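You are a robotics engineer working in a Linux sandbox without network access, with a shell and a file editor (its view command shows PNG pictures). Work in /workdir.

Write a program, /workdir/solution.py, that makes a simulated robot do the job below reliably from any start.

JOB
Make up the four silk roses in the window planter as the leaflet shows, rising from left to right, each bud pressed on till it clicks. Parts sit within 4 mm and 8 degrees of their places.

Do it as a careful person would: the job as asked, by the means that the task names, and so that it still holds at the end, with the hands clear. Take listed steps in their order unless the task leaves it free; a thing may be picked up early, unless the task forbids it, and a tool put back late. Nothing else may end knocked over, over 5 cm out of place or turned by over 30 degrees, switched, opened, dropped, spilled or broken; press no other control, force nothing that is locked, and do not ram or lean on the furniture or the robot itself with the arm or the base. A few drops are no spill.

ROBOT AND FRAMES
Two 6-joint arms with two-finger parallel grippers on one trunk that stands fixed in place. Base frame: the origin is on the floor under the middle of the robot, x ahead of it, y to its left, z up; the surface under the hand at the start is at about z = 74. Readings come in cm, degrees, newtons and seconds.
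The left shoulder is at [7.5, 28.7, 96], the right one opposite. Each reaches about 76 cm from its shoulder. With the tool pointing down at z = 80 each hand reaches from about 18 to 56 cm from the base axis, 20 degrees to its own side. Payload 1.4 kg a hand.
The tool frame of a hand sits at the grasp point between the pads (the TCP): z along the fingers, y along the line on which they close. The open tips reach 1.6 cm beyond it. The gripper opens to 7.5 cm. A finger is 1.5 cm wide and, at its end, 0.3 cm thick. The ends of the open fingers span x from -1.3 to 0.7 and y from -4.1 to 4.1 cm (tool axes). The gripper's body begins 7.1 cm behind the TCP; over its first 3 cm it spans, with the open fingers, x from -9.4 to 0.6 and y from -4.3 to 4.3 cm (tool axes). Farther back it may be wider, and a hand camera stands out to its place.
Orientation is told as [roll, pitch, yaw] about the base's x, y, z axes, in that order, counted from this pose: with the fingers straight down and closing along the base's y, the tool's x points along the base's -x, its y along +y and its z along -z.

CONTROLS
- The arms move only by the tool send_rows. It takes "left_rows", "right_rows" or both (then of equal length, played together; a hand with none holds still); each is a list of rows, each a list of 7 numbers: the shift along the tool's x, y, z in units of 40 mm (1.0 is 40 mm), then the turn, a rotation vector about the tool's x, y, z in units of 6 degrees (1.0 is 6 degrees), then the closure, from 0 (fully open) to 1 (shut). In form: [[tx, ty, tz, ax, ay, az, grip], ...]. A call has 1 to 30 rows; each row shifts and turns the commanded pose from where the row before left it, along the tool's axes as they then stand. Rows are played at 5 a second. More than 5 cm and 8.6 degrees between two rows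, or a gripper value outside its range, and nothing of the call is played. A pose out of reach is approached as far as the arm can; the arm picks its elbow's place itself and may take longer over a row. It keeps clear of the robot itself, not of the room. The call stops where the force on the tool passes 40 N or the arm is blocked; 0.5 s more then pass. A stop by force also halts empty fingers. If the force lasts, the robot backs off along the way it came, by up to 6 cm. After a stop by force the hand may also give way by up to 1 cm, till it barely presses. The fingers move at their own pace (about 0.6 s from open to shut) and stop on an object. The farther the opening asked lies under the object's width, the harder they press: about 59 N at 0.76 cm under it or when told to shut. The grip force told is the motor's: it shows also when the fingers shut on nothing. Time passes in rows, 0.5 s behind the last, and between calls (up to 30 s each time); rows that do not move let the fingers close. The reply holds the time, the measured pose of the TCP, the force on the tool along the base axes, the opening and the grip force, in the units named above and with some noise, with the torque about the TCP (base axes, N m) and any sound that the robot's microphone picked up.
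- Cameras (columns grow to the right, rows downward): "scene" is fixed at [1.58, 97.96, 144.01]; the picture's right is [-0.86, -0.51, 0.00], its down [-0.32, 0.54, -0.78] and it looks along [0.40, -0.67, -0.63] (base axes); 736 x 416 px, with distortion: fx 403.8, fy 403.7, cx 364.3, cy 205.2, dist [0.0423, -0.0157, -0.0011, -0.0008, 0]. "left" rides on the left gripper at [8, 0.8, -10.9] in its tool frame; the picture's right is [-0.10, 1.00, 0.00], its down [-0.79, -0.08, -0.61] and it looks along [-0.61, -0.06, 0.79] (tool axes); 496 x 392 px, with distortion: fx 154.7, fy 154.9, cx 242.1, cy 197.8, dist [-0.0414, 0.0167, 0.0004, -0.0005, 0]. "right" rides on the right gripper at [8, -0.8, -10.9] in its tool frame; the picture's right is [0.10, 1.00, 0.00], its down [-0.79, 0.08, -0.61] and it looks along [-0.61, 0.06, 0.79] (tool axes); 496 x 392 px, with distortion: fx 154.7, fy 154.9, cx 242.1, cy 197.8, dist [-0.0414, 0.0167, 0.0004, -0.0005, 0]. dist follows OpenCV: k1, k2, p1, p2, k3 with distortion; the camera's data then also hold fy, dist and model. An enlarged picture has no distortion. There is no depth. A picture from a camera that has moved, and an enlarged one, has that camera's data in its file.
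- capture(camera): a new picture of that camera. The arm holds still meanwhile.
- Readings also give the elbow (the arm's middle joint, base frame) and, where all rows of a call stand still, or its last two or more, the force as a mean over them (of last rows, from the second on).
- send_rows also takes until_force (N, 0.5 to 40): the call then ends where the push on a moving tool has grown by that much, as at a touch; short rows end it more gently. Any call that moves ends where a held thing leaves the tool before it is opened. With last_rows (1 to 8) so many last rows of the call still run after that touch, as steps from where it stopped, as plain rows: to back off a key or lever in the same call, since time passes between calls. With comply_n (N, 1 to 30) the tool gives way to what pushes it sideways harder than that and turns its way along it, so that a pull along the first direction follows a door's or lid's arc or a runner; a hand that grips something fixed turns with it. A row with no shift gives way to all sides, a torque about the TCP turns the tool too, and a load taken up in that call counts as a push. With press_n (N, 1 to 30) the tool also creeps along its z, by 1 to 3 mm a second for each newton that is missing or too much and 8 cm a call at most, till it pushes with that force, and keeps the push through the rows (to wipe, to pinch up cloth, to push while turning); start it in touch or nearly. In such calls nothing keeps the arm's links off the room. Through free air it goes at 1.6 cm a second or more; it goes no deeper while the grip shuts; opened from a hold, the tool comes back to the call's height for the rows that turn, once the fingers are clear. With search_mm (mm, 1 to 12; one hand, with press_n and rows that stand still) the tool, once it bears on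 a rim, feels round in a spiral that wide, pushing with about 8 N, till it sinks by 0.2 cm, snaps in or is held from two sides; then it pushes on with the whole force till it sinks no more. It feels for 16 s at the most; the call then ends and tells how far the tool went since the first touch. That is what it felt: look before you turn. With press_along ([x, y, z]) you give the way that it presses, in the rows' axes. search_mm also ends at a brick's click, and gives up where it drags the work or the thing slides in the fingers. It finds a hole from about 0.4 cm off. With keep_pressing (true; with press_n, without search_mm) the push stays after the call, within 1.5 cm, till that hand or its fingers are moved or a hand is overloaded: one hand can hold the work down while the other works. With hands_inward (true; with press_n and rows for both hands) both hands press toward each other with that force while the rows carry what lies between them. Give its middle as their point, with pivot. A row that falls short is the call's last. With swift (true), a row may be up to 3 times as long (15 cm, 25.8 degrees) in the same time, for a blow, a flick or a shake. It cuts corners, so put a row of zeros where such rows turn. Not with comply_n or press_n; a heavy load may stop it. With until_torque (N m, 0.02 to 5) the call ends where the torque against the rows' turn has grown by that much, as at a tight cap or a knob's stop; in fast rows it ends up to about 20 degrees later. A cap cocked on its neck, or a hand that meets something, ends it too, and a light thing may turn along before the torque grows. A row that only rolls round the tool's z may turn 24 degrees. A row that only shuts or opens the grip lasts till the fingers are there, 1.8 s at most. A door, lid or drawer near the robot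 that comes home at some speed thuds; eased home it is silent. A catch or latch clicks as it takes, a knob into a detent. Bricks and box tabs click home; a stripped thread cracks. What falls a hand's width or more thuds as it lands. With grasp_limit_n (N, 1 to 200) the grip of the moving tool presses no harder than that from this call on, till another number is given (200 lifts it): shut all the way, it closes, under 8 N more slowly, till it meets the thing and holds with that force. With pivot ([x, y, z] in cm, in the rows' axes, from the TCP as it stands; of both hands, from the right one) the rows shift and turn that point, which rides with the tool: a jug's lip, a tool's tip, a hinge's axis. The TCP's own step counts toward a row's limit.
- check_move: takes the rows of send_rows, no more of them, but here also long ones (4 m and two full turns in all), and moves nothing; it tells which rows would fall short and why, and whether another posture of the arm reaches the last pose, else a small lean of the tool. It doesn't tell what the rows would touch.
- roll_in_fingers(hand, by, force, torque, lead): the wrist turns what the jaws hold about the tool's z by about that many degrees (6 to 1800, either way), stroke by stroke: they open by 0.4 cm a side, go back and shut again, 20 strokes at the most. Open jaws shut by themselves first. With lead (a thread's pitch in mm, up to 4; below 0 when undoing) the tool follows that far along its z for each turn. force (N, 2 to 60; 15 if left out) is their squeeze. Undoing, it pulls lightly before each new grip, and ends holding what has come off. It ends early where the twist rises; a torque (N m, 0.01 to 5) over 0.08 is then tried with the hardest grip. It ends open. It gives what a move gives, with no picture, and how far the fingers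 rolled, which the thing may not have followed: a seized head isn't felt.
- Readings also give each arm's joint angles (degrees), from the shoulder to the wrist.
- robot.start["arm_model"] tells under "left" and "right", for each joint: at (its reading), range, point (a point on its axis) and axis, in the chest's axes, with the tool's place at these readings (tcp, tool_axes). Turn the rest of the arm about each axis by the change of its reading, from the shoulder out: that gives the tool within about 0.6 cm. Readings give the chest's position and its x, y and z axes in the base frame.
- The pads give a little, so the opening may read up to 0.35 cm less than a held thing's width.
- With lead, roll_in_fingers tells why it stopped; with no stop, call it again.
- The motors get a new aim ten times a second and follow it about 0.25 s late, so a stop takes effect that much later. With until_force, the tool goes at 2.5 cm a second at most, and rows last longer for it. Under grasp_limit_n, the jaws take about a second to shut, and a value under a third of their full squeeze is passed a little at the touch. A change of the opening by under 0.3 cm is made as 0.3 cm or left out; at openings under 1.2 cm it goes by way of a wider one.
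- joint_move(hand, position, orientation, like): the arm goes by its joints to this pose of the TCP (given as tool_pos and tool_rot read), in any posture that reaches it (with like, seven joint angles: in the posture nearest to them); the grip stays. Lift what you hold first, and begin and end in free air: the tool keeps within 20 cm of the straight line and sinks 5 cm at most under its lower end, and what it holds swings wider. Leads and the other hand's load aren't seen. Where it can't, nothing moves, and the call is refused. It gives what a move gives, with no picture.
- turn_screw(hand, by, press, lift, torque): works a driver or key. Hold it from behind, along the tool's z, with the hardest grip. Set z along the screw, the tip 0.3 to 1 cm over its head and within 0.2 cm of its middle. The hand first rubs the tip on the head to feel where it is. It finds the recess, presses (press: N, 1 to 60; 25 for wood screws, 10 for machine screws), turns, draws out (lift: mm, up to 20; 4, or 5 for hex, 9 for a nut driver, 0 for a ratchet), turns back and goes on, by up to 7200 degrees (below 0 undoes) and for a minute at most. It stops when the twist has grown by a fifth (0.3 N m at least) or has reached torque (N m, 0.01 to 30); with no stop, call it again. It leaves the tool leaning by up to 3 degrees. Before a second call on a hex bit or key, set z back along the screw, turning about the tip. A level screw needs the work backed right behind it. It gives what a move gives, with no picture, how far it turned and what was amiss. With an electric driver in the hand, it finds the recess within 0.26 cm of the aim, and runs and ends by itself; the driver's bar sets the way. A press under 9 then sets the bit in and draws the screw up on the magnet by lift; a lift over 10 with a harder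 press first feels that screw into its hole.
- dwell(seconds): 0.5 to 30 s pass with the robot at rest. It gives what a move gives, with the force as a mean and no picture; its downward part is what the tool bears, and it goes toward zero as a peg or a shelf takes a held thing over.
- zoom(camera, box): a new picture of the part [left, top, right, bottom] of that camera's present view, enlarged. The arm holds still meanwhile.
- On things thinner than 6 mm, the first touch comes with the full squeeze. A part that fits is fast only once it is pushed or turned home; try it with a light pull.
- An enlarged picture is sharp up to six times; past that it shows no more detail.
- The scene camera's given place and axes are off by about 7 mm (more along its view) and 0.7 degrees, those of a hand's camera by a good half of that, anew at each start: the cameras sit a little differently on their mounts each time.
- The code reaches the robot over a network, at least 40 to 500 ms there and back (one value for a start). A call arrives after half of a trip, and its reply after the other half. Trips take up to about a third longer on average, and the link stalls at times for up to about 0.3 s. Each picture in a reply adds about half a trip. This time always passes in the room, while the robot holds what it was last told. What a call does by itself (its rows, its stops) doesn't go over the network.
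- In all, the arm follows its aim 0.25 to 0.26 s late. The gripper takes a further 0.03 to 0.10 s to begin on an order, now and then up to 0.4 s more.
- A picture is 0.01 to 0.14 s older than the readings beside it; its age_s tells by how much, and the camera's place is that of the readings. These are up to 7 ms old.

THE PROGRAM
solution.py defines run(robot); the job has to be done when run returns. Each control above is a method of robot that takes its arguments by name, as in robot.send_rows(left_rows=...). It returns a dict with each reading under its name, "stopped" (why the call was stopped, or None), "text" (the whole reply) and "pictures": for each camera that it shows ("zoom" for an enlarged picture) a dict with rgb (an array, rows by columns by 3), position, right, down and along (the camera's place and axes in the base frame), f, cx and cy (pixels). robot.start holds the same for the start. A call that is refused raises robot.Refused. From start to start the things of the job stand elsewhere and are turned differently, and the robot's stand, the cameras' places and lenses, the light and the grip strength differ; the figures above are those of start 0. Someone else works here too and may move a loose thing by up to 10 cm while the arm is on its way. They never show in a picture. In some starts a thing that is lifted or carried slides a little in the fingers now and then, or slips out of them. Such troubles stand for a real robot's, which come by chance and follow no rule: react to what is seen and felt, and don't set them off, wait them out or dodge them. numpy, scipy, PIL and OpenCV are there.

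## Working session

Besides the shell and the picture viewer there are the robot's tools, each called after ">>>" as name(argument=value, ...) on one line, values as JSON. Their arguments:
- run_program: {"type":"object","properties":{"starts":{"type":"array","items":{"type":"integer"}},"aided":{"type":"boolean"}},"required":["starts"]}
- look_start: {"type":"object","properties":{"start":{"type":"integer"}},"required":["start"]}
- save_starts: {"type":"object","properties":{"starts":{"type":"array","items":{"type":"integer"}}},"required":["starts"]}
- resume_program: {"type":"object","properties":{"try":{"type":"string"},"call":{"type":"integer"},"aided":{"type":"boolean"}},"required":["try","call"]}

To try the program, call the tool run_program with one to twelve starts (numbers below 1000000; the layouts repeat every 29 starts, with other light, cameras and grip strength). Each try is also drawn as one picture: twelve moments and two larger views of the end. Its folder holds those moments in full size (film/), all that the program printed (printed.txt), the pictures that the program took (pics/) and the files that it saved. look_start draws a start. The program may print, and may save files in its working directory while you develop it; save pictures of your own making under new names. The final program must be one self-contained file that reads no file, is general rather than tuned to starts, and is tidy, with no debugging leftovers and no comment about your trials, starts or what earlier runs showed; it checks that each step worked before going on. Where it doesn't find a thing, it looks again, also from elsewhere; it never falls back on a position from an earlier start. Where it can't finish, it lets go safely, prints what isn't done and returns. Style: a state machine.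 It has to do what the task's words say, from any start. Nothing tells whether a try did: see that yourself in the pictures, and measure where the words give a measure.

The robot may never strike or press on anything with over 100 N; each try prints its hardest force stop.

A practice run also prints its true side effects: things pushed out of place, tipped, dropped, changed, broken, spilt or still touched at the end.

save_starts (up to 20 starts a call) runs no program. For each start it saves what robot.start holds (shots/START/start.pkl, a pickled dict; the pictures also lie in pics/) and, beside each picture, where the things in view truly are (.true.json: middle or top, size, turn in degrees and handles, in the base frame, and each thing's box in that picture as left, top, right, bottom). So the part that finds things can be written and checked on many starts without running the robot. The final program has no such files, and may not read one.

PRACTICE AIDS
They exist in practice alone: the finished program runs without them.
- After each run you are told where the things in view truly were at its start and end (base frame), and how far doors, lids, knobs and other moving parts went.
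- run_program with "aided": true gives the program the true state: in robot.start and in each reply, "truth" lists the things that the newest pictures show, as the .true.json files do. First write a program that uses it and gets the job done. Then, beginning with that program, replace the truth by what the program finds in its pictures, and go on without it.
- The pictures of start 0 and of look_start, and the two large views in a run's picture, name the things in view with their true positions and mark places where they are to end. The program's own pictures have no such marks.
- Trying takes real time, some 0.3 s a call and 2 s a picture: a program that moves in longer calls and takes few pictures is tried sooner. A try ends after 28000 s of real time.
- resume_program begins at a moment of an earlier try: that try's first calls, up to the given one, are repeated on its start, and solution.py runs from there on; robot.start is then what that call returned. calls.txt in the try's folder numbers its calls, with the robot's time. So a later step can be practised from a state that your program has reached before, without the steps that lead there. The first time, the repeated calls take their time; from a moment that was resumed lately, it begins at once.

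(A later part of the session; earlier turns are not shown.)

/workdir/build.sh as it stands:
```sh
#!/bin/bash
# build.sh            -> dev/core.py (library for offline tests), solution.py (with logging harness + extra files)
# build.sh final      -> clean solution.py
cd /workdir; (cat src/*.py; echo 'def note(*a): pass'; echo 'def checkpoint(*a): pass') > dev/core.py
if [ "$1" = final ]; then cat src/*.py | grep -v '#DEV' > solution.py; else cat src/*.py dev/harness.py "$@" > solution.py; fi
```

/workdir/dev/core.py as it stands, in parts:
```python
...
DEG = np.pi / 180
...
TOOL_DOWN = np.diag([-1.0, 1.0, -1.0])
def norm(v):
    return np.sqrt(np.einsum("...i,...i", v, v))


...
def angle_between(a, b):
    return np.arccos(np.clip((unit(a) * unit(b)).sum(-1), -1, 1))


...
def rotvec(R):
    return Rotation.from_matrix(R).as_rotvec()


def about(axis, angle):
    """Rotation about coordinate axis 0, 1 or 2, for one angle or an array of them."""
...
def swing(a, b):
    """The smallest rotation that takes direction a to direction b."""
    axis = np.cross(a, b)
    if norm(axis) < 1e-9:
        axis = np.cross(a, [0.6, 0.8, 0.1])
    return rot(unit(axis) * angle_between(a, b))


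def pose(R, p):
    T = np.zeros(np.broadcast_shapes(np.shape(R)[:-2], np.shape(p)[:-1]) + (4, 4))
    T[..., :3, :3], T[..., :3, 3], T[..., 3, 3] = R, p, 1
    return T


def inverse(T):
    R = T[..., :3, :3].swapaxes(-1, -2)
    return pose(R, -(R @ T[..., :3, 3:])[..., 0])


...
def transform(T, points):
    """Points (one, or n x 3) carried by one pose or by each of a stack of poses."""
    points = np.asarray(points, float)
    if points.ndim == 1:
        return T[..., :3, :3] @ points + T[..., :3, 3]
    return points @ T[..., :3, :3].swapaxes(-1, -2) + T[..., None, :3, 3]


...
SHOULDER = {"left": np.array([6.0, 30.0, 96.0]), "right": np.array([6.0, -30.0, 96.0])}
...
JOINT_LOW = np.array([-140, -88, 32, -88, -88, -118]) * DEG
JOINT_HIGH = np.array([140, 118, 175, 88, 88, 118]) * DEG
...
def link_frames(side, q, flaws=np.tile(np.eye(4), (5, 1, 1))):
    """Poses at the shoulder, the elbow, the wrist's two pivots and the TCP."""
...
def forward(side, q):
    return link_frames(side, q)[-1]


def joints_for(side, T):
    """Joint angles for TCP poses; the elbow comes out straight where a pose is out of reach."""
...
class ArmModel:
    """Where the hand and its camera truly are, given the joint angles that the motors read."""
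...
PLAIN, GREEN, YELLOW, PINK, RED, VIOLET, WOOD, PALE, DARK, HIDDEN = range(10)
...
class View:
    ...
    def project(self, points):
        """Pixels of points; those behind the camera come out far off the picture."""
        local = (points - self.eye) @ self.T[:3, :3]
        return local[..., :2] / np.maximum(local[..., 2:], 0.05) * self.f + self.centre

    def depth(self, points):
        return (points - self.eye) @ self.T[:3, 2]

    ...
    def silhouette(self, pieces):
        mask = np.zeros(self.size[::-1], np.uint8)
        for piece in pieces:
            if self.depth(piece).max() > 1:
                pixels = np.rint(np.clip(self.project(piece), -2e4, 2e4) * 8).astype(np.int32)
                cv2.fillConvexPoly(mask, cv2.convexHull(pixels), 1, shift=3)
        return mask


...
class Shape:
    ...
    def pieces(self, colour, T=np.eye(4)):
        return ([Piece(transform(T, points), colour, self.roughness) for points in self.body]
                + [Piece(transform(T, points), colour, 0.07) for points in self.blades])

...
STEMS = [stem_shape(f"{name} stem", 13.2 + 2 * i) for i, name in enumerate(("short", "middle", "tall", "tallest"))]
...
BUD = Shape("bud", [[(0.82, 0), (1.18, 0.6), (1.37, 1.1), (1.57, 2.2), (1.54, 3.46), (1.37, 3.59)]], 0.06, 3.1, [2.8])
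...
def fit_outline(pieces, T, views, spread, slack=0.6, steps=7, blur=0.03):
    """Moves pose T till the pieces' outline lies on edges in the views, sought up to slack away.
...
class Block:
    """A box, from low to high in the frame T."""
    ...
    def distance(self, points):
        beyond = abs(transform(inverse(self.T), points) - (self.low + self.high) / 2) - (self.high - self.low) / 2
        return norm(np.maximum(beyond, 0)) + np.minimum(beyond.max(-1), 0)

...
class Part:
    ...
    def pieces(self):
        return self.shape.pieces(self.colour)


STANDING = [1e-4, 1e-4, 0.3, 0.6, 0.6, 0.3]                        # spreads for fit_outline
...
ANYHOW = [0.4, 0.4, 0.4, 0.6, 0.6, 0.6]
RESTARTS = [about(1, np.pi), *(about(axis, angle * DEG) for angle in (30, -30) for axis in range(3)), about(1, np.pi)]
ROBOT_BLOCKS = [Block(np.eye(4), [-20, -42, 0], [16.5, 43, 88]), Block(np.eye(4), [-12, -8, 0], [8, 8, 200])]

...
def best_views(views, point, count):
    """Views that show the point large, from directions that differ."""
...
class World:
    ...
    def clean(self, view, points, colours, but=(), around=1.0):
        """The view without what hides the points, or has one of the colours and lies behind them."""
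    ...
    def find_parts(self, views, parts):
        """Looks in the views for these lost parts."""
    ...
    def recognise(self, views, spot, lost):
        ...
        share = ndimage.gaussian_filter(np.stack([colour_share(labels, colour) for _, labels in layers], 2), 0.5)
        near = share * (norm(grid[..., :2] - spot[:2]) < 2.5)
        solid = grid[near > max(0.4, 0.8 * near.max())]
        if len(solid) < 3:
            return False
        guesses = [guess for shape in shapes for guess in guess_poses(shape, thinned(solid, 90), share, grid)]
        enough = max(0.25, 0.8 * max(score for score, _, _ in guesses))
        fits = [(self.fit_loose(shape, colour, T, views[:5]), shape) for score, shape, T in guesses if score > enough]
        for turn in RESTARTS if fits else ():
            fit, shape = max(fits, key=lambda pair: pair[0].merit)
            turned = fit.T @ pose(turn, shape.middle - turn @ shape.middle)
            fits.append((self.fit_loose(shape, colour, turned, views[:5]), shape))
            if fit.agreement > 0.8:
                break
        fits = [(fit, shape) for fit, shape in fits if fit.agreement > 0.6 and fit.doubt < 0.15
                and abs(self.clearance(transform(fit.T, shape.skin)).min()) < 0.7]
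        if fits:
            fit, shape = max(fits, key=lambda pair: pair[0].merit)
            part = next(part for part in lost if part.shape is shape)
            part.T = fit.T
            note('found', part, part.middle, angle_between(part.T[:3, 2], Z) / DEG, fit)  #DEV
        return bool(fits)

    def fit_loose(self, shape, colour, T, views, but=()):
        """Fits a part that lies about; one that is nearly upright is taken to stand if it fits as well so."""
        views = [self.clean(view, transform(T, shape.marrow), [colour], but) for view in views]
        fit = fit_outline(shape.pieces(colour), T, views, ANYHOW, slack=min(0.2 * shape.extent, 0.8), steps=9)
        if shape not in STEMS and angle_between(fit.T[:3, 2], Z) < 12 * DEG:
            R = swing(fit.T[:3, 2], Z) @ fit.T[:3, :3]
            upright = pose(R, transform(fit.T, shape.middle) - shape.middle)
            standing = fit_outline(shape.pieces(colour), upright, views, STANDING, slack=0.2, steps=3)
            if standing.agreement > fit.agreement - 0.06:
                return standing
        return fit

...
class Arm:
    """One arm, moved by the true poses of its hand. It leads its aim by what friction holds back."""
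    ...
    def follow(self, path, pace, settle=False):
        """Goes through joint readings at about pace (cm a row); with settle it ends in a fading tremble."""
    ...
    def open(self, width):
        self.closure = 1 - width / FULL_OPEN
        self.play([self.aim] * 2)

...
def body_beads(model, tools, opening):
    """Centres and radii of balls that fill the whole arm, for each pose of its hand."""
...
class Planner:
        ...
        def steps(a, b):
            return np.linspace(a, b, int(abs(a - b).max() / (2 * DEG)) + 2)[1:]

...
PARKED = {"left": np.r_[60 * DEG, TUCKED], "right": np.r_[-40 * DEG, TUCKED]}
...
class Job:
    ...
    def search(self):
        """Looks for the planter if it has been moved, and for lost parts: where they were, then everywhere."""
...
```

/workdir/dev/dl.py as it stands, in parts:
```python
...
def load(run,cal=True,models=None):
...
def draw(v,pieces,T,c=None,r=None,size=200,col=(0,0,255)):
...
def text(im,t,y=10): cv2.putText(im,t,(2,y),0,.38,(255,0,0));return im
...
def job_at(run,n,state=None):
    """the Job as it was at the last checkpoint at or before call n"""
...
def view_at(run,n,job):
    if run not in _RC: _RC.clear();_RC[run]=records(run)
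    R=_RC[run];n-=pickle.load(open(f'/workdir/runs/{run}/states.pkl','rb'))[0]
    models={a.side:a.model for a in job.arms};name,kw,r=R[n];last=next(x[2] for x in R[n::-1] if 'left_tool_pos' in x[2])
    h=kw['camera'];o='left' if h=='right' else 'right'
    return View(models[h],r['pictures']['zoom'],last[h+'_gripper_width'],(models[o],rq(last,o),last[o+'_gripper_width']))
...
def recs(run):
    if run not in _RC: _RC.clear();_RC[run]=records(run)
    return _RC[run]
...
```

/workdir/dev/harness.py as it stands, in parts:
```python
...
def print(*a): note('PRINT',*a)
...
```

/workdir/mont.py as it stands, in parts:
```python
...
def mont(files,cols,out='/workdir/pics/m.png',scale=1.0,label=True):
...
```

```bash
cd /workdir && cat > dev/exp_check.py <<'E'
def run(robot):
    import pickle
    arms=[Arm(robot,s) for s in SHOULDER];arms[0].other,arms[1].other=arms[::-1]
    for a in arms: a.follow(np.linspace(a.q,PARKED[a.side],20)[1:],3.0)
    rng=np.random.default_rng(int(abs(robot.start['left_tool_pos'][0])*1000));out=[]
    for k in range(500):
        a=arms[k%2];sg=1 if a.side=='left' else -1
        while True:
            p=rng.uniform([10,-15,75],[34,62,92])*[1,sg,1]
            R=about(2,rng.uniform(-np.pi,np.pi))@about(1,rng.uniform(-80,50)*DEG)@about(0,rng.normal()*8*DEG)@TOOL_DOWN
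            q=joints_for(a.side,pose(R,p))
            if ((q>JOINT_LOW)&(q<JOINT_HIGH)).all():
                c,r=body_beads(a.model,pose(R,p),7.5)
                if min((b.distance(c)-r).min() for b in ROBOT_BLOCKS)<1 or q[2]>138*DEG: break
        far=q.copy();far[0]*=0.55;far[1]+=5*DEG;far[2]=max(far[2]-35*DEG,40*DEG)
        path=np.vstack([np.linspace(a.aim,far,9),np.linspace(far,q,23)[1:]])
        poses=forward(a.side,path);steps=inverse(poses[:-1])@poses[1:]
        rows=np.c_[steps[:,:3,3]/4,rotvec(steps[:,:3,:3])/(6*DEG),np.zeros(30)]
        try: r=robot.check_move(**{a.side+'_rows':rows.tolist()})
        except robot.Refused as e: r={'text':'REFUSED '+str(e)}
        out.append((a.side,path,r))
    pickle.dump(out,open('chk.pkl','wb'))
E
./build.sh dev/exp_check.py
```

```text
(no output)
```

>>> run_program(starts=[0,3,8])

```text
start 0: the program ran to its end; ended at 96 s after 502 calls; force stops 0; side effects: none; picture: runs/015_start0/film.png
truly, at the start (base frame, cm): window planter middle [47.2, 25.2, 76.5], turned -91.0 degrees; short rose stem middle [50.6, 57.8, 81.4], turned -93.0 degrees; leaf sprig middle [36.5, 61.0, 77.2], turned -90.0 degrees; rose calyx middle [24.8, 14.8, 74.8], turned -109.0 degrees; yellow petal ring middle [47.3, -15.2, 75.2], turned -15.0 degrees; middle rose stem middle [51.0, 66.8, 82.4], turned -93.0 degrees; leaf sprig middle [29.6, 52.5, 75.0], turned 43.0 degrees; rose calyx middle [29.1, 44.3, 74.8], turned -94.0 degrees; pink petal ring middle [41.2, 1.7, 75.2], turned 161.0 degrees; tall rose stem middle [50.4, 53.3, 83.4], turned -93.0 degrees; leaf sprig middle [59.3, 57.5, 76.0], turned -145.0 degrees; rose calyx middle [57.4, 8.0, 74.8], turned 92.0 degrees; red petal ring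 middle [65.4, 0.5, 75.2], turned 109.0 degrees; tallest rose stem middle [50.8, 62.3, 84.4], turned -93.0 degrees; leaf sprig middle [38.1, 70.9, 76.0], turned -128.0 degrees; rose calyx middle [22.7, -9.7, 74.8], turned -5.0 degrees
truly, at the end (base frame, cm): window planter middle [47.2, 25.2, 76.5], turned -91.0 degrees; short rose stem middle [50.6, 57.8, 81.4], turned -93.0 degrees; leaf sprig middle [36.5, 61.0, 77.2], turned -90.0 degrees; rose calyx middle [24.8, 14.8, 74.8], turned -109.0 degrees; yellow petal ring middle [47.3, -15.2, 75.2], turned -15.0 degrees; middle rose stem middle [51.0, 66.8, 82.4], turned -93.0 degrees; leaf sprig middle [29.6, 52.5, 75.0], turned 43.0 degrees; rose calyx middle [29.1, 44.3, 74.8], turned -94.0 degrees; pink petal ring middle [41.2, 1.7, 75.2], turned 161.0 degrees; tall rose stem middle [50.4, 53.3, 83.4], turned -93.0 degrees; leaf sprig middle [59.3, 57.5, 76.0], turned -145.0 degrees; rose calyx middle [57.4, 8.0, 74.8], turned 92.0 degrees; red petal ring middle [65.4, 0.5, 75.2], turned 109.0 degrees; tallest rose stem middle [50.8, 62.3, 84.4], turned -93.0 degrees; leaf sprig middle [38.1, 70.9, 76.0], turned -128.0 degrees; rose calyx middle [22.7, -9.7, 74.8], turned -5.0 degrees

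start 3: the program ran to its end; ended at 63 s after 502 calls; force stops 0; side effects: none; picture: runs/015_start3/film.png
truly, at the start (base frame, cm): window planter middle [41.9, 19.8, 76.5], turned -91.0 degrees; short rose stem middle [44.3, 48.6, 81.4], turned -79.0 degrees; leaf sprig middle [21.7, 62.4, 76.0], turned 111.0 degrees; rose calyx middle [18.4, -0.7, 74.8], turned 143.0 degrees; yellow petal ring middle [51.9, -1.6, 75.2], turned -78.0 degrees; middle rose stem middle [42.6, 57.5, 82.4], turned -79.0 degrees; leaf sprig middle [52.5, 28.8, 76.0], turned 89.0 degrees; rose calyx middle [20.5, 16.0, 74.8], turned -152.0 degrees; pink petal ring middle [54.9, -25.5, 75.2], turned -1.0 degrees; tall rose stem middle [45.2, 44.2, 83.4], turned -79.0 degrees; leaf sprig middle [43.0, 67.8, 76.0], turned 1.0 degrees; rose calyx middle [19.7, 6.8, 74.8], turned 111.0 degrees; red petal ring middle [22.0, -27.0, 75.2], turned -4.0 degrees; tallest rose stem middle [43.5, 53.1, 84.4], turned -79.0 degrees; leaf sprig middle [54.2, 48.1, 76.0], turned 160.0 degrees; rose calyx middle [32.4, 8.9, 74.8], turned -27.0 degrees
truly, at the end (base frame, cm): window planter middle [41.9, 19.8, 76.5], turned -91.0 degrees; short rose stem middle [44.3, 48.6, 81.4], turned -79.0 degrees; leaf sprig middle [21.7, 62.4, 76.0], turned 111.0 degrees; rose calyx middle [18.4, -0.7, 74.8], turned 143.0 degrees; yellow petal ring middle [51.9, -1.6, 75.2], turned -78.0 degrees; middle rose stem middle [42.6, 57.5, 82.4], turned -79.0 degrees; leaf sprig middle [52.5, 28.8, 76.0], turned 89.0 degrees; rose calyx middle [20.5, 16.0, 74.8], turned -152.0 degrees; pink petal ring middle [54.9, -25.5, 75.2], turned -1.0 degrees; tall rose stem middle [45.2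, 44.2, 83.4], turned -79.0 degrees; leaf sprig middle [43.0, 67.8, 76.0], turned 1.0 degrees; rose calyx middle [19.7, 6.8, 74.8], turned 111.0 degrees; red petal ring middle [22.0, -27.0, 75.2], turned -4.0 degrees; tallest rose stem middle [43.5, 53.1, 84.4], turned -79.0 degrees; leaf sprig middle [54.2, 48.1, 76.0], turned 160.0 degrees; rose calyx middle [32.4, 8.9, 74.8], turned -27.0 degrees

start 8: the program ran to its end; ended at 55 s after 502 calls; force stops 0; side effects: none; picture: runs/015_start8/film.png
truly, at the start (base frame, cm): window planter middle [41.0, 25.0, 76.5], turned -90.0 degrees; short rose stem middle [48.3, 53.6, 81.4], turned -98.0 degrees; leaf sprig middle [50.5, 71.5, 76.0], turned -13.0 degrees; rose calyx middle [23.1, 49.0, 74.8], turned -78.0 degrees; yellow petal ring middle [58.3, 3.2, 75.2], turned 52.0 degrees; middle rose stem middle [49.6, 62.5, 82.4], turned -98.0 degrees; leaf sprig middle [38.8, 60.2, 76.0], turned -5.0 degrees; rose calyx middle [20.9, 37.9, 76.0], turned -73.0 degrees; pink petal ring middle [43.1, 0.9, 75.2], turned -110.0 degrees; tall rose stem middle [47.7, 49.1, 83.4], turned -98.0 degrees; leaf sprig middle [33.6, 39.3, 76.0], turned -2.0 degrees; rose calyx middle [33.7, 16.9, 74.8], turned 82.0 degrees; red petal ring middle [32.1, -26.9, 75.2], turned -132.0 degrees; tallest rose stem middle [49.0, 58.0, 84.4], turned -98.0 degrees; leaf sprig middle [56.4, 52.1, 76.0], turned 9.0 degrees; rose calyx middle [49.9, 28.3, 74.8], turned -135.0 degrees
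truly, at the end (base frame, cm): window planter middle [41.0, 25.0, 76.5], turned -90.0 degrees; short rose stem middle [48.3, 53.6, 81.4], turned -98.0 degrees; leaf sprig middle [50.5, 71.5, 76.0], turned -13.0 degrees; rose calyx middle [23.1, 49.0, 74.8], turned -78.0 degrees; yellow petal ring middle [58.3, 3.2, 75.2], turned 52.0 degrees; middle rose stem middle [49.6, 62.5, 82.4], turned -98.0 degrees; leaf sprig middle [38.8, 60.2, 76.0], turned -5.0 degrees; rose calyx middle [20.9, 37.9, 76.0], turned -73.0 degrees; pink petal ring middle [43.1, 0.9, 75.2], turned -110.0 degrees; tall rose stem middle [47.7, 49.1, 83.4], turned -98.0 degrees; leaf sprig middle [33.6, 39.3, 76.0], turned -2.0 degrees; rose calyx middle [33.7, 16.9, 74.8], turned 82.0 degrees; red petal ring middle [32.1, -26.9, 75.2], turned -132.0 degrees; tallest rose stem middle [49.0, 58.0, 84.4], turned -98.0 degrees; leaf sprig middle [56.4, 52.1, 76.0], turned 9.0 degrees; rose calyx middle [49.9, 28.3, 74.8], turned -135.0 degrees
```

```bash
cd /workdir/dev && python - <<'E'
from dl import *
import re,collections
D=sum((pickle.load(open(f'../runs/015_start{s}/chk.pkl','rb')) for s in (0,3,8)),[])
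for d in D[:6]: print(d[2])
print(collections.Counter(m for d in D for m in set(re.findall(r'row \d+: ([a-zA-Z\' ]+)',d[2]['text']))))
E
```

```text
{'stopped': None, 'text': "left hand would fall short: row 27, 28, 29, 30 (row 27: the arm would meet the robot's body; short by 1.4 cm and 2.0 degrees; no clear posture reaches the last pose from here)", 'left hand would fall short': "row 27, 28, 29, 30 (row 27: the arm would meet the robot's body; short by 1.4 cm and 2.0 degrees; no clear posture reaches the last pose from here)", 'pictures': {}}
{'stopped': None, 'text': "right hand would fall short: row 22, 23, 24, 25, 26, 27, 28, 29, 30 (row 22: the arm would meet the robot's body; short by 1.2 cm and 2.0 degrees; no clear posture reaches the last pose from here)", 'right hand would fall short': "row 22, 23, 24, 25, 26, 27, 28, 29, 30 (row 22: the arm would meet the robot's body; short by 1.2 cm and 2.0 degrees; no clear posture reaches the last pose from here)", 'pictures': {}}
{'stopped': None, 'text': 'every row is in reach', 'every row is in reach': '', 'pictures': {}}
{'stopped': None, 'text': 'every row is in reach', 'every row is in reach': '', 'pictures': {}}
{'stopped': None, 'text': "left hand would fall short: row 26, 27, 28, 29, 30 (row 26: the arm would meet the robot's body; short by 1.5 cm and 2.0 degrees; no clear posture reaches the last pose from here; it does with the tool turned by [-19.0, 23.0, 2.0] degrees about the base axes)", 'left hand would fall short': "row 26, 27, 28, 29, 30 (row 26: the arm would meet the robot's body; short by 1.5 cm and 2.0 degrees; no clear posture reaches the last pose from here; it does with the tool turned by [-19.0, 23.0, 2.0] degrees about the base axes)", 'pictures': {}}
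{'stopped': None, 'text': "right hand would fall short: row 26, 27, 28, 29, 30 (row 26: the arm would meet the robot's body; short by 1.2 cm and 2.0 degrees; no clear posture reaches the last pose from here)", 'right hand would fall short': "row 26, 27, 28, 29, 30 (row 26: the arm would meet the robot's body; short by 1.2 cm and 2.0 degrees; no clear posture reaches the last pose from here)", 'pictures': {}}
Counter({"the arm would meet the robot's body": 858, 'the arm would meet the other arm': 1})
```

```bash
cd /workdir/dev && cat > t_body.py <<'E'
from dl import *
import re
Q=[];lab=[];grp=[];sd=[]
for s in (0,3,8):
  for side,path,r in pickle.load(open(f'../runs/015_start{s}/chk.pkl','rb')):
    m=re.search(r"\(row (\d+): the arm would meet the robot",r['text'])
    if m:
        k=int(m.group(1))
        if k>9: Q+=[path[k-1],path[k]];lab+=[0,1];grp+=[s,s];sd+=[side]*2
    elif 'every row' in r['text']: Q.append(path[-1]);lab.append(0);grp.append(s);sd.append(side)
Q,lab,grp,sd=map(np.array,(Q,lab,grp,sd))
M={h:ArmModel(h) for h in SHOULDER}
TT=np.array([forward(h,q) for h,q in zip(sd,Q)])
C=np.array([body_beads(M[h],T,7.5)[0] for h,T in zip(sd,TT)]);rad=body_beads(M['left'],TT[0],7.5)[1]
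C[sd=='right',:,1]*=-1
if __name__=='__main__':
    print(len(Q),lab.sum())
    groups={'finger':range(0,44),'body':range(44,53),'motor':(53,54),'cam':(58,),'wrist':(66,67,68)}
    ims=[]
    for name,idx in groups.items():
        P=C[lab==0][:,list(idx)].reshape(-1,3);col=[]
        for z0,z1 in ((74,80),(80,87),(87,92),(92,97),(97,112)):
            im=np.full((130,270,3),255,np.uint8)
            for x in (0,10,20): im[int((28-x)*4)]=(200,200,200)
            for y in range(-20,70,10): im[:,int((70-y)*3)-1]=(200,200,200) if y else (255,0,0)
            for p in P[(P[:,2]>z0)&(P[:,2]<z1)]: cv2.circle(im,(int((70-p[1])*3),int((28-p[0])*4)),1 if len(idx)<4 else 0,(0,120,0),-1)
            ims.append(text(im,f'{name} z{z0}-{z1}',125))
    mont(ims,5)
E
python t_body.py
```

```text
2353 856
```

View /workdir/pics/m.png

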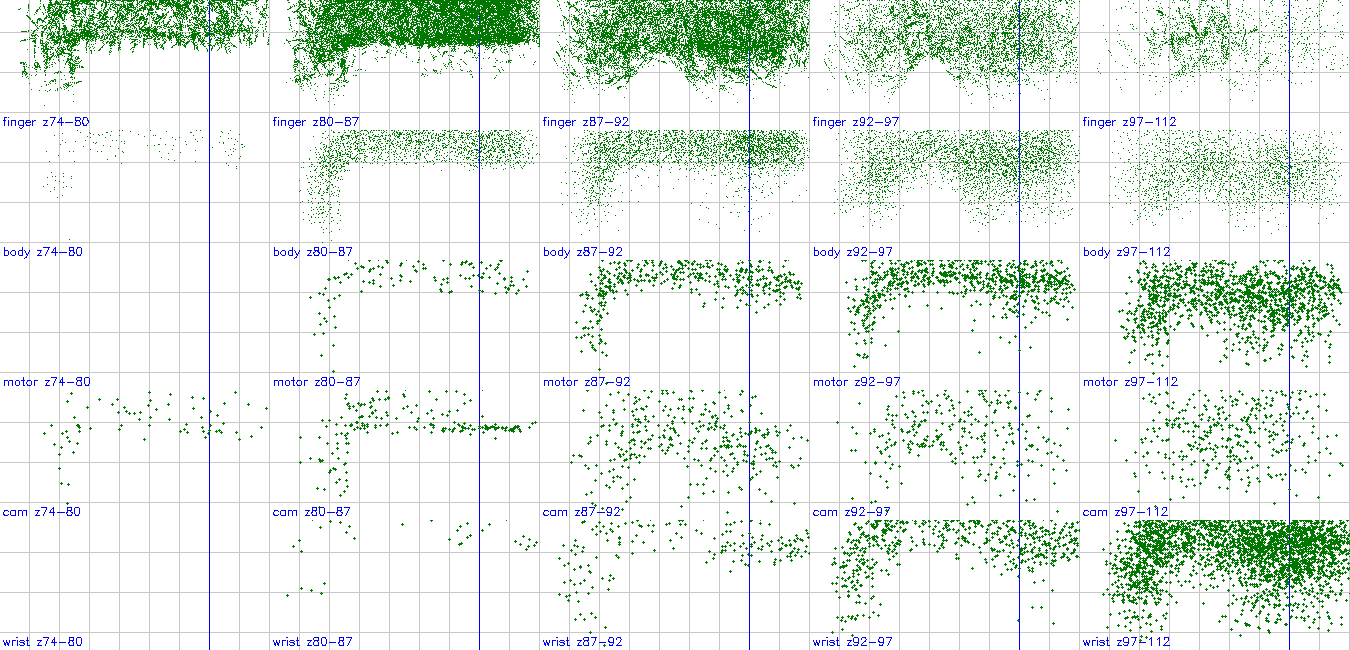

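```bash
cd /workdir/dev && cat > t_body2.py <<'E'
from t_body import *
from scipy.optimize import minimize
G=np.r_[np.zeros(24),np.ones(12),np.full(8,2),np.full(9,3),4,4,5,5,5,6,np.full(7,7),8,8,8].astype(int)
use=G!=7
E=np.array([link_frames(h,q)[1][:3,3] for h,q in zip(sd,Q)]);S=np.array([link_frames(h,q)[0][:3,3] for h,q in zip(sd,Q)]);E[sd=='right',1]*=-1;S[sd=='right',1]*=-1
Cu=C[:,use];d=E-S;t=np.clip(((Cu-S[:,None])*d[:,None]).sum(-1)/26.4**2,0,1);UA=norm(Cu-S[:,None]-t[...,None]*d[:,None])
def parts(p):
    r=(rad+np.r_[0,p[9:17]][G])[use]
    plate=Block(np.eye(4),[-20,-p[1],p[8]],[p[0],p[1],p[2]]).distance(Cu)-p[3]
    col=np.hypot(norm(np.stack([Cu[...,0]-6,abs(Cu[...,1])-30],-1)),np.maximum(Cu[...,2]-p[5],0))-p[4]
    mast=norm(Cu[...,:2]-[-8,0])-p[7]
    return np.stack([plate,col,UA-p[6],mast],1)-r
def gap(p): return parts(p).min((1,2))
p0=np.r_[15,41,87,1.3,7.5,97,5,10,76,np.zeros(8)]
def loss(p): return np.log1p(np.logaddexp(0,gap(p)*(2*lab-1)/0.3)).sum()+0.5*((p-p0)**2).sum()
r=minimize(loss,p0,method='L-BFGS-B',options=dict(maxiter=50,eps=1e-3));p=r.x;print(p)
g=gap(p);print('free pct',np.percentile(g[lab==0],[0,0.5,2,10]),'blocked pct',np.percentile(g[lab==1],[80,90,98,99.5,100]))
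P=parts(p)
for k in range(4):
    m=(P.min(2).argmin(1)==k)&(lab==1);print(k,m.sum(),np.bincount(G[use][P[m,k].argmin(1)],minlength=9),np.percentile(g[m],[50,90,100]) if m.any() else '')
for s in (0,3,8): print(s,np.median(g[(grp==s)&(lab==1)]))
for i in np.flatnonzero((lab==1)&(g>0.8))[:12]: print(Q[i]/DEG,TT[i,:3,3],P[i].min(1),P[i].argmin(1))
E
python t_body2.py
```

```text
[15.46 42.41 84.76  0.98  5.57 96.08  4.71  7.21 79.47  0.04  0.24 -0.32 -0.32 -0.17 -1.06 -0.   -0.56]
free pct [-1.34 -0.85 -0.4   0.08] blocked pct [-0.03  0.22  0.83  1.43  2.69]
0 742 [210 105 227  26  12   8 149   0   5] [-0.43  0.15  2.69]
1 11 [0 1 1 0 0 1 7 0 1] [-0.27  1.14  2.38]
2 94 [ 1  7 34  8  0  1 42  0  1] [-0.27  0.67  1.41]
3 9 [0 0 0 0 0 0 1 0 8] [-0.89 -0.18  0.17]
0 -0.41266196232056174
3 -0.4594728004076728
8 -0.3683434980936773
[  9.06 -20.08 150.96  34.74   9.04  23.45] [ 23.39 -28.12  84.95] [ 4.99  1.39  0.99 23.34] [28 58 58 58]
[-40.32 -26.52 162.77   8.77   3.2  -13.18] [21.31 14.48 83.99] [ 1.64  1.75  3.79 19.41] [28 58 58 42]
[-65.12  49.87 126.98 -77.56 -65.38 -31.28] [37.83 -4.96 82.52] [ 1.16 20.89 15.58 17.24] [59 61 61 59]
[-107.1   -41.19  156.31   75.61  -73.18 -108.19] [17.8  18.33 94.71] [2.8  1.27 1.11 7.19] [58 52 52 61]
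[-40.31  12.68 146.01  36.26  63.89 109.85] [ 11.99 -52.28  82.91] [ 0.83  9.73 10.17 41.17] [42 42 59 42]
[-62.23  46.35 134.92 -72.69 -51.03 -34.51] [36.63 -3.79 79.85] [ 1.26 21.14 16.29 17.47] [59 59 61 59]
[-63.6   50.85 125.96 -68.86 -20.31  -7.8 ] [ 33.15 -12.97  77.24] [ 1.43 19.31 17.16 18.11] [59 42 61 59]
[ -96.99   42.33   72.7    76.59  -57.71 -108.65] [ 12.65 -13.04  90.9 ] [ 2.69  3.85 17.17  5.02] [58 61 59 54]
[-82.38 -57.64 164.28  24.03 -32.53 -22.97] [ 15.98 -48.04  91.23] [ 3.45  1.14  1.93 29.9 ] [58 58 57 59]
[-27.93 -48.62 165.33  29.08 -11.87 -38.69] [21.86 22.41 85.82] [ 2.95  2.38  2.61 17.94] [35 58 54 58]
[ 24.28 -65.99 155.31  30.74 -33.02 -26.39] [20.94 44.88 98.4 ] [ 8.56  2.48  1.41 26.83] [58 58 58 59]
[ 39.86 -26.27 152.28  27.55  16.13  13.15] [ 23.98 -19.76  87.03] [ 5.24  1.29  0.89 21.91] [35 58 58 59]
```

```bash
cd /workdir && python - <<'E'
import sys;sys.path.insert(0,'dev');from ed import *
sub(20,'''            if self.depth(piece).max() > 1:
                pixels = np.rint(np.clip(self.project(piece), -2e4, 2e4) * 8).astype(np.int32)
''','''            if (ahead := self.depth(piece) > 1).any():
                front, back = piece[ahead], piece[~ahead, None]
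                cuts = front + (back - front) * ((self.depth(front) - 1) / (self.depth(front) - self.depth(back)))[..., None]
                pixels = np.rint(self.project(np.vstack([front, *cuts])) * 8).astype(np.int32)
''')
sub(50,'''        if shape not in STEMS and angle_between(fit.T[:3, 2], Z) < 12 * DEG:
            R = swing(fit.T[:3, 2], Z) @ fit.T[:3, :3]
            upright = pose(R, transform(fit.T, shape.middle) - shape.middle)
''','''        if shape not in STEMS and (fit.T[2, 2] > 0.97 if shape.leaves else abs(fit.T[2, 2]) > 0.7):
            R = swing(fit.T[:3, 2], np.sign(fit.T[2, 2]) * Z) @ fit.T[:3, :3]
            upright = pose(R, transform(fit.T, shape.middle) - R @ shape.middle)
''')
sub(50,'''one that is nearly upright is taken to stand if it fits as well so.''','''one that is nearly on end is taken to stand if it fits as well so.''')
E
./build.sh; grep -h "^found.*\(bud\|ring\)" runs/01[234]_*/log.txt | awk -F']' '{split($2,a," "); if (a[1]>1) print}' | cut -c1-130; ls dev; cat dev/t_plan2.py
```

```text
found pink bud [ 27.32 -26.79  75.6 ] 84.32 <0.82 10.0/10.5 10.1/12.9 10.3/12.3 12.0/13.1 7.4/11.4 d0.03 #13>
found red bud [30.44 -3.77 75.66] 89.97 <0.96 13.4/14.4 12.2/12.6 11.8/12.0 12.7/13.0 11.9/12.3 d0.02 #14>
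found yellow bud [42.01 -4.74 75.66] 90.45 <0.88 13.0/13.3 9.2/10.6 5.2/5.2 10.9/12.9 10.2/12.5 d0.02 #10>
found violet bud [ 22.85 -16.86  75.58] 89.02 <0.84 11.0/11.5 4.5/4.5 12.3/14.3 9.4/12.9 8.4/10.5 d0.03 #17>
found yellow bud [ 26.29 -19.34  75.93] 176.51 <0.86 10.5/12.3 12.5/12.8 1.7/1.7 9.6/11.5 9.0/11.6 d0.03 #11>
found violet bud [ 47.56 -18.24  75.6 ] 86.55 <0.77 9.1/12.3 8.1/9.9 10.2/12.7 8.9/11.1 8.9/12.1 d0.03 #16>
found yellow bud [ 24.61 -12.33  76.3 ] 148.17 <0.92 11.4/11.8 9.0/10.2 11.3/11.6 10.1/10.4 10.3/11.8 d0.03 #11>
found yellow bud [ 23.99 -11.44  76.12] 178.84 <0.84 12.5/12.8 6.8/12.6 11.8/12.1 10.9/12.1 d0.03 #383>
found pink bud [ 40.86 -17.86  75.44] 88.48 <0.80 4.4/5.1 8.4/9.9 12.4/15.4 2.5/5.1 11.1/12.5 d0.02 #13>
found red bud [30.91 10.1  76.28] 166.84 <0.63 9.6/11.5 6.2/10.5 8.4/11.7 3.9/7.6 5.6/12.1 d0.03 #14>
found red bud [30.94  9.77 75.68] 88.85 <0.94 11.8/11.9 11.9/12.6 12.7/13.0 10.9/12.1 d0.02 #480>
found pink bud [ 31.39 -23.73  77.08] 6.08 <0.85 10.6/11.6 11.3/12.1 1.9/3.6 9.0/11.2 10.1/11.8 d0.03 #13>
found red bud [42.7   3.32 75.59] 89.27 <0.97 13.3/13.5 12.7/13.1 11.7/12.2 12.5/12.8 12.5/12.7 d0.02 #14>
found pink bud [ 25.62 -22.98  75.89] 163.81 <0.66 10.8/12.1 3.0/5.0 1.1/2.1 4.8/7.3 6.1/12.1 d0.03 #13>
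found red bud [36.14  1.25 75.52] 91.40 <0.96 9.3/9.6 11.3/12.0 4.7/4.9 12.8/13.1 12.9/13.2 d0.02 #14>
cal
cal_006_start0.pkl
cal_006_start11.pkl
cal_006_start7.pkl
cal_try.py
calls.py
col.py
core.py
data.pkl
dl.py
ed.py
exp1.py
exp2.py
exp3.py
exp4.py
exp5.py
exp_check.py
fake.py
fitk.py
harness.py
kin.py
log.pkl
m1.py
m2.py
pick_survey.py
rec.pkl
rec.py
sfm.py
sfm_005_start0.pkl
sfm_005_start5.pkl
sfm_005_start8.pkl
sfmpts_005_start0.pkl
sfmpts_005_start5.pkl
sfmpts_005_start8.pkl
shapefit.py
st_thread.py
t0.py
t1.py
t2.py
t_body.py
t_body2.py
t_cal.py
t_col.py
t_cov.py
t_cov2.py
t_db.py
t_db2.py
t_ext.py
t_fin.py
t_k.py
t_lev.py
t_lm.py
t_map.py
t_pl.py
t_plan.py
t_plan2.py
t_prob.py
t_tip.py
t_why.py
t_yaw.py
from t_plan import *
import t_plan
_w=t_plan.world
def world(s):
    if s<12: return _w(s)
    run=[r for r in sorted(os.listdir('../runs')) if r.endswith(f'_start{s}') and r>'013'][0]
    f=open(f'../runs/{run}/states.pkl','rb');pickle.load(f);j=job_at(run,pickle.load(f)[0],'CHOOSE');return j.world,j.arms
if __name__=='__main__': exec(open('t_plan.py').read().split("if __name__=='__main__':")[1].replace('\n  ','\n'))
```

```bash
cd /workdir && python - <<'E'
import sys;sys.path.insert(0,'dev');from ed import *
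sub(50,'''RESTARTS = [about(1, np.pi), *(about(axis, angle * DEG) for angle in (30, -30) for axis in range(3)), about(1, np.pi)]
''','''RESTARTS = [about(axis, angle * DEG) for angle in (180, 90, -90, 30, -30, 180) for axis in range(3)]
''')
sub(50,'''        for turn in RESTARTS if fits else ():
''','''        for count, turn in enumerate(RESTARTS if fits else ()):
''')
sub(50,'''            if fit.agreement > 0.8:
                break
        fits =''','''            if fit.agreement > 0.8 and count >= (8 if shape is BUD else 1):
                break
        fits =''')
E
./build.sh; cd dev; cat > t_buds.py <<'E'
from dl import *
import os
ims=[]
for run in sys.argv[1:]:
    f=open(f'../runs/{run}/states.pkl','rb');pickle.load(f);n=pickle.load(f)[0];job=job_at(run,n,'CHOOSE');w=job.world
    R=recs(run);views=[view_at(run,k,job) for k in range(n+1) if R[k][0]=='zoom']
    P=[p for p in w.parts if p.shape is BUD];old=[angle_between(p.T[:3,2],Z)/DEG for p in P]
    for p in P: p.T=None
    import core;log=[];core.note=lambda *a:log.append(a)
    t=time.time();w.find_parts(views,P)
    print(run,f'{time.time()-t:.0f}s',[f'{o:.0f}->{a[3]:.0f} {a[4].agreement:.2f} z{a[2][2]:.1f}' for o,a in zip(old,log)])
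E
python t_buds.py 014_start{0,1,3,4,6,8} & python t_buds.py 013_start{12,13,14,15,16,17,18,19,20,21,22,23}; wait
cd ..; python - <<'E'
import glob,re,numpy as np
D={}
for f in glob.glob('runs/014*/log.txt'):
    for l in open(f):
        if l.startswith('choose'): k=l.split('[')[0].split()[-1]
        if l.startswith('confirm'):
            a,b=map(float,re.findall(r'([\d.]+)/([\d.]+)',l)[-1]);D.setdefault(k,[]).append(a/(b+.01))
for k,v in D.items(): print(k,len(v),np.sort(v)[:14].round(2))
E
```

```text
014_start0 4s ['148->148 0.92 z76.3', '0->0 0.86 z75.9', '0->0 0.94 z75.9', '0->0 0.89 z76.0']
014_start1 5s ['0->0 0.92 z75.9', '88->87 0.79 z75.4', '167->88 0.96 z75.6', '0->0 0.92 z75.9']
014_start3 5s ['0->0 0.86 z77.1', '6->6 0.85 z77.1', '0->0 0.94 z75.9', '0->0 0.81 z75.7']
014_start4 4s ['0->0 0.89 z77.1', '0->0 0.90 z75.8', '0->0 0.90 z75.9', '0->0 0.83 z75.9']
014_start6 4s ['0->0 0.89 z75.9', '0->0 0.89 z75.8', '89->89 0.97 z75.6', '0->0 0.87 z77.1']
014_start8 4s ['0->0 0.93 z75.9', '164->84 0.81 z75.5', '91->92 0.96 z75.5', '0->0 0.91 z75.9']
013_start12 5s ['0->0 0.93 z75.9', '0->0 0.77 z75.8', '0->0 0.97 z75.9', '0->0 0.91 z75.9']
013_start13 5s ['0->0 0.93 z75.9', '84->84 0.82 z75.6', '0->0 0.95 z75.9', '0->0 0.88 z75.9']
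013_start14 5s ['0->0 0.90 z77.1', '0->0 0.83 z75.9', '0->0 0.92 z75.9', '0->0 0.92 z75.9']
013_start15 5s ['0->0 0.92 z75.9', '0->0 0.88 z75.8', '0->0 0.95 z75.9', '0->0 0.94 z75.9']
013_start16 4s ['0->0 0.94 z77.1', '0->0 0.91 z75.9', '90->90 0.96 z75.7', '0->0 0.91 z77.1']
013_start17 4s ['90->90 0.94 z75.7', '0->0 0.83 z77.1', '0->0 0.93 z76.0', '89->89 0.84 z75.6']
013_start18 4s ['0->0 0.91 z77.0', '0->0 0.90 z75.8', '0->0 0.96 z75.9', '0->0 0.91 z77.1']
013_start19 4s ['0->0 0.91 z76.0', '0->0 0.88 z77.1', '0->0 0.94 z76.0', '0->0 0.88 z75.9']
013_start20 4s ['0->0 0.92 z75.8', '0->0 0.83 z75.9', '0->0 0.96 z75.8', '0->0 0.90 z77.1']
013_start21 5s ['177->180 0.87 z76.0', '0->0 0.93 z75.8', '0->0 0.91 z75.9', '0->0 0.83 z77.0']
013_start22 5s ['0->0 0.89 z76.0', '0->0 0.89 z75.9', '0->0 0.93 z76.0', '87->87 0.78 z75.6']
013_start23 4s ['0->0 0.92 z75.9', '0->0 0.85 z76.0', '0->0 0.97 z76.0', '0->0 0.88 z77.1']
stem 72 [0.54 0.54 0.68 0.68 0.7  0.72 0.8  0.82 0.82 0.83 0.84 0.86 0.86 0.87]
sprig 88 [0.   0.24 0.31 0.46 0.68 0.78 0.81 0.82 0.83 0.83 0.84 0.85 0.85 0.86]
calyx 94 [0.   0.17 0.23 0.51 0.68 0.76 0.77 0.81 0.81 0.85 0.85 0.85 0.86 0.86]
ring 57 [0.   0.84 0.84 0.87 0.87 0.87 0.87 0.87 0.88 0.89 0.9  0.93 0.93 0.94]
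bud 80 [0.33 0.4  0.47 0.5  0.55 0.58 0.74 0.77 0.8  0.81 0.82 0.82 0.83 0.83]
```

```bash
cd /workdir && python - <<'E'
import sys;sys.path.insert(0,'dev');from ed import *
sub(50,'''STANDING, slack=0.2, steps=3)
            if standing.agreement > fit.agreement - 0.06:''','''STANDING, slack=0.35, steps=5)
            if standing.agreement > fit.agreement - (0.06 if shape.leaves else 0.2):''')
E
./build.sh; cd dev; python t_buds.py 014_start{0,1,3} & python t_buds.py 014_start8 013_start{13,21,22}; wait; sed -n 1,40p t_plan.py; grep -n "seat_depth\|MOUTH_GAP\|SEATS\|ROBOT_BLOCKS" ../src/*.py | cut -c1-60
```

```text
014_start0 4s ['148->148 0.92 z76.3', '0->0 0.86 z75.9', '0->0 0.94 z75.9', '0->0 0.88 z76.0']
014_start1 4s ['0->0 0.92 z75.9', '88->87 0.79 z75.4', '167->88 0.96 z75.6', '0->0 0.92 z75.9']
014_start3 4s ['0->0 0.85 z77.1', '6->0 0.79 z77.1', '0->0 0.94 z75.9', '0->0 0.82 z75.7']
014_start8 4s ['0->0 0.93 z75.9', '164->84 0.81 z75.5', '91->92 0.96 z75.5', '0->0 0.91 z75.9']
013_start13 4s ['0->0 0.93 z75.9', '84->84 0.82 z75.6', '0->0 0.95 z75.9', '0->0 0.87 z75.9']
013_start21 4s ['177->180 0.87 z76.0', '0->0 0.93 z75.8', '0->0 0.91 z75.9', '0->0 0.83 z77.0']
013_start22 4s ['0->0 0.89 z76.0', '0->0 0.89 z75.8', '0->0 0.93 z76.0', '87->87 0.78 z75.6']
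from dl import *
import os
class A: pass
def world(s):
    f=f'/tmp/world{s}.pkl'
    if not os.path.exists(f):
        run=f'009_start{s}';models,V=load(run,2);P=np.load(f'cal/L{run}.npy')
        W=World();W.find_leaflet(P);W.find_rack(V);W.find_trays(V);W.find_planter(V);W.find_parts(V,W.parts)
        pickle.dump((models,[p.T for p in W.parts],W.planter,W.rack,W.leaflet,W.trays),open(f,'wb'))
    W=World();models,Ts,W.planter,W.rack,W.leaflet,W.trays=pickle.load(open(f,'rb'))
    for p,T in zip(W.parts,Ts): p.T=T
    W.find_room();arms=[]
    for h,az in (('left',60),('right',-40)):
        a=A();a.side=h;a.model=models[h];a.q=np.r_[az*DEG,TUCKED];a.tool=a.model.tool(a.q);a.opening=7.5;a.part=None;arms.append(a)
    arms[0].other,arms[1].other=arms[::-1]
    return W,arms
if __name__=='__main__':
  for s in map(int,sys.argv[1:]):
    W,arms=world(s);P=Planner(W,arms);t=time.process_time();out=[]
    for i,p in enumerate(W.parts):
        k=i%4;here=P.grasp_costs(p,p.T);d=P.direct_costs(p,k);c=here+d;tag=''
        if c.min()>6:
            for ly in (False,True):
                poses,on,by=P.rests(p,d,ly)
                if (here+by).min()<c.min(): c=here+by;tag='**' if ly else '*'
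                if c.min()<99: break
        a=np.unravel_index(c.argmin(),c.shape)
        out.append(f'{"LR"[a[0]]}{c.min():.0f}{tag}'+(f'(h{here.min():.0f} d{d.min():.0f})' if c.min()>12 else '')+(' |' if k==3 else ''))
        p.T=P.seats(p,k)[0];p.rose=k
    print(s,f'{time.process_time()-t:.0f}s',*out)
../src/25_shapes.py:92:SEATS = {SPRIG: SPIKE, CALYX: 3.2, RI
../src/50_world.py:45:ROBOT_BLOCKS = [Block(np.eye(4), [-20,
../src/50_world.py:161:        for block in (self.planter, s
../src/70_plan.py:8:HOVER, MOUTH_GAP = 6.0, 1.5             
../src/70_plan.py:38:def seat_depth(shape):
../src/70_plan.py:39:    return SEATS.get(shape, SOCKET_DEPT
../src/70_plan.py:166:        costs = self.hand_costs(arm, t
../src/70_plan.py:171:        return self.world.mouth(rose) 
../src/80_job.py:238:        lift = HOVER if self.world.perc
../src/80_job.py:277:        hover = shifted(self.target, (s
../src/80_job.py:315:            hover = shifted(self.target
../src/80_job.py:325:        arm, depth = self.arm, seat_dep
../src/80_job.py:353:        self.let_go(seat_depth(self.par
../src/80_job.py:400:            arm.rise((self.target - arm
```

```bash
cd /workdir/dev && python - <<'E'
from dl import *
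import core
run='014_start0'
f=open(f'../runs/{run}/states.pkl','rb');pickle.load(f);n=pickle.load(f)[0];job=job_at(run,n,'CHOOSE');w=job.world
R=recs(run);views=[view_at(run,k,job) for k in range(n+1) if R[k][0]=='zoom']
p=w.parts[16];V=best_views(views,p.middle,8);V=[w.clean(v,transform(p.T,BUD.marrow),[YELLOW],[p]) for v in V]
Rr=swing(p.T[:3,2],-Z)@p.T[:3,:3];U=pose(Rr,p.middle-Rr@BUD.middle)
g=fit_outline(p.pieces(),U,V,STANDING,slack=.5,steps=9);f=fit_outline(p.pieces(),p.T,V,ANYHOW,slack=.5)
print(f.found,f.sought,g.found,g.sought,g.agreement,transform(g.T,BUD.middle),[(v.eye-p.middle).round() for v in V])
mont([draw(v,p.pieces(),T,size=160) for T in (f.T,g.T) for v in V],8)
E
```

```text
[10.8  11.53  9.75  9.41  9.32 11.64 10.75] [11.75 11.9  10.38  9.62 11.86 12.32 10.87] [5.51 4.17 5.33 5.75 4.44 4.18 5.19] [12.62 11.19 10.17 10.46 11.87 11.53 11.89] 0.4309197964325763 [ 24.54 -12.11  76.28] [array([  6., -23.,  18.]), array([ 6., 14., 34.]), array([14., -9., 30.]), array([ -2., -12.,  36.]), array([ -7., -41.,  30.]), array([ -1., -25.,  33.]), array([ -2., -29.,  39.])]
```

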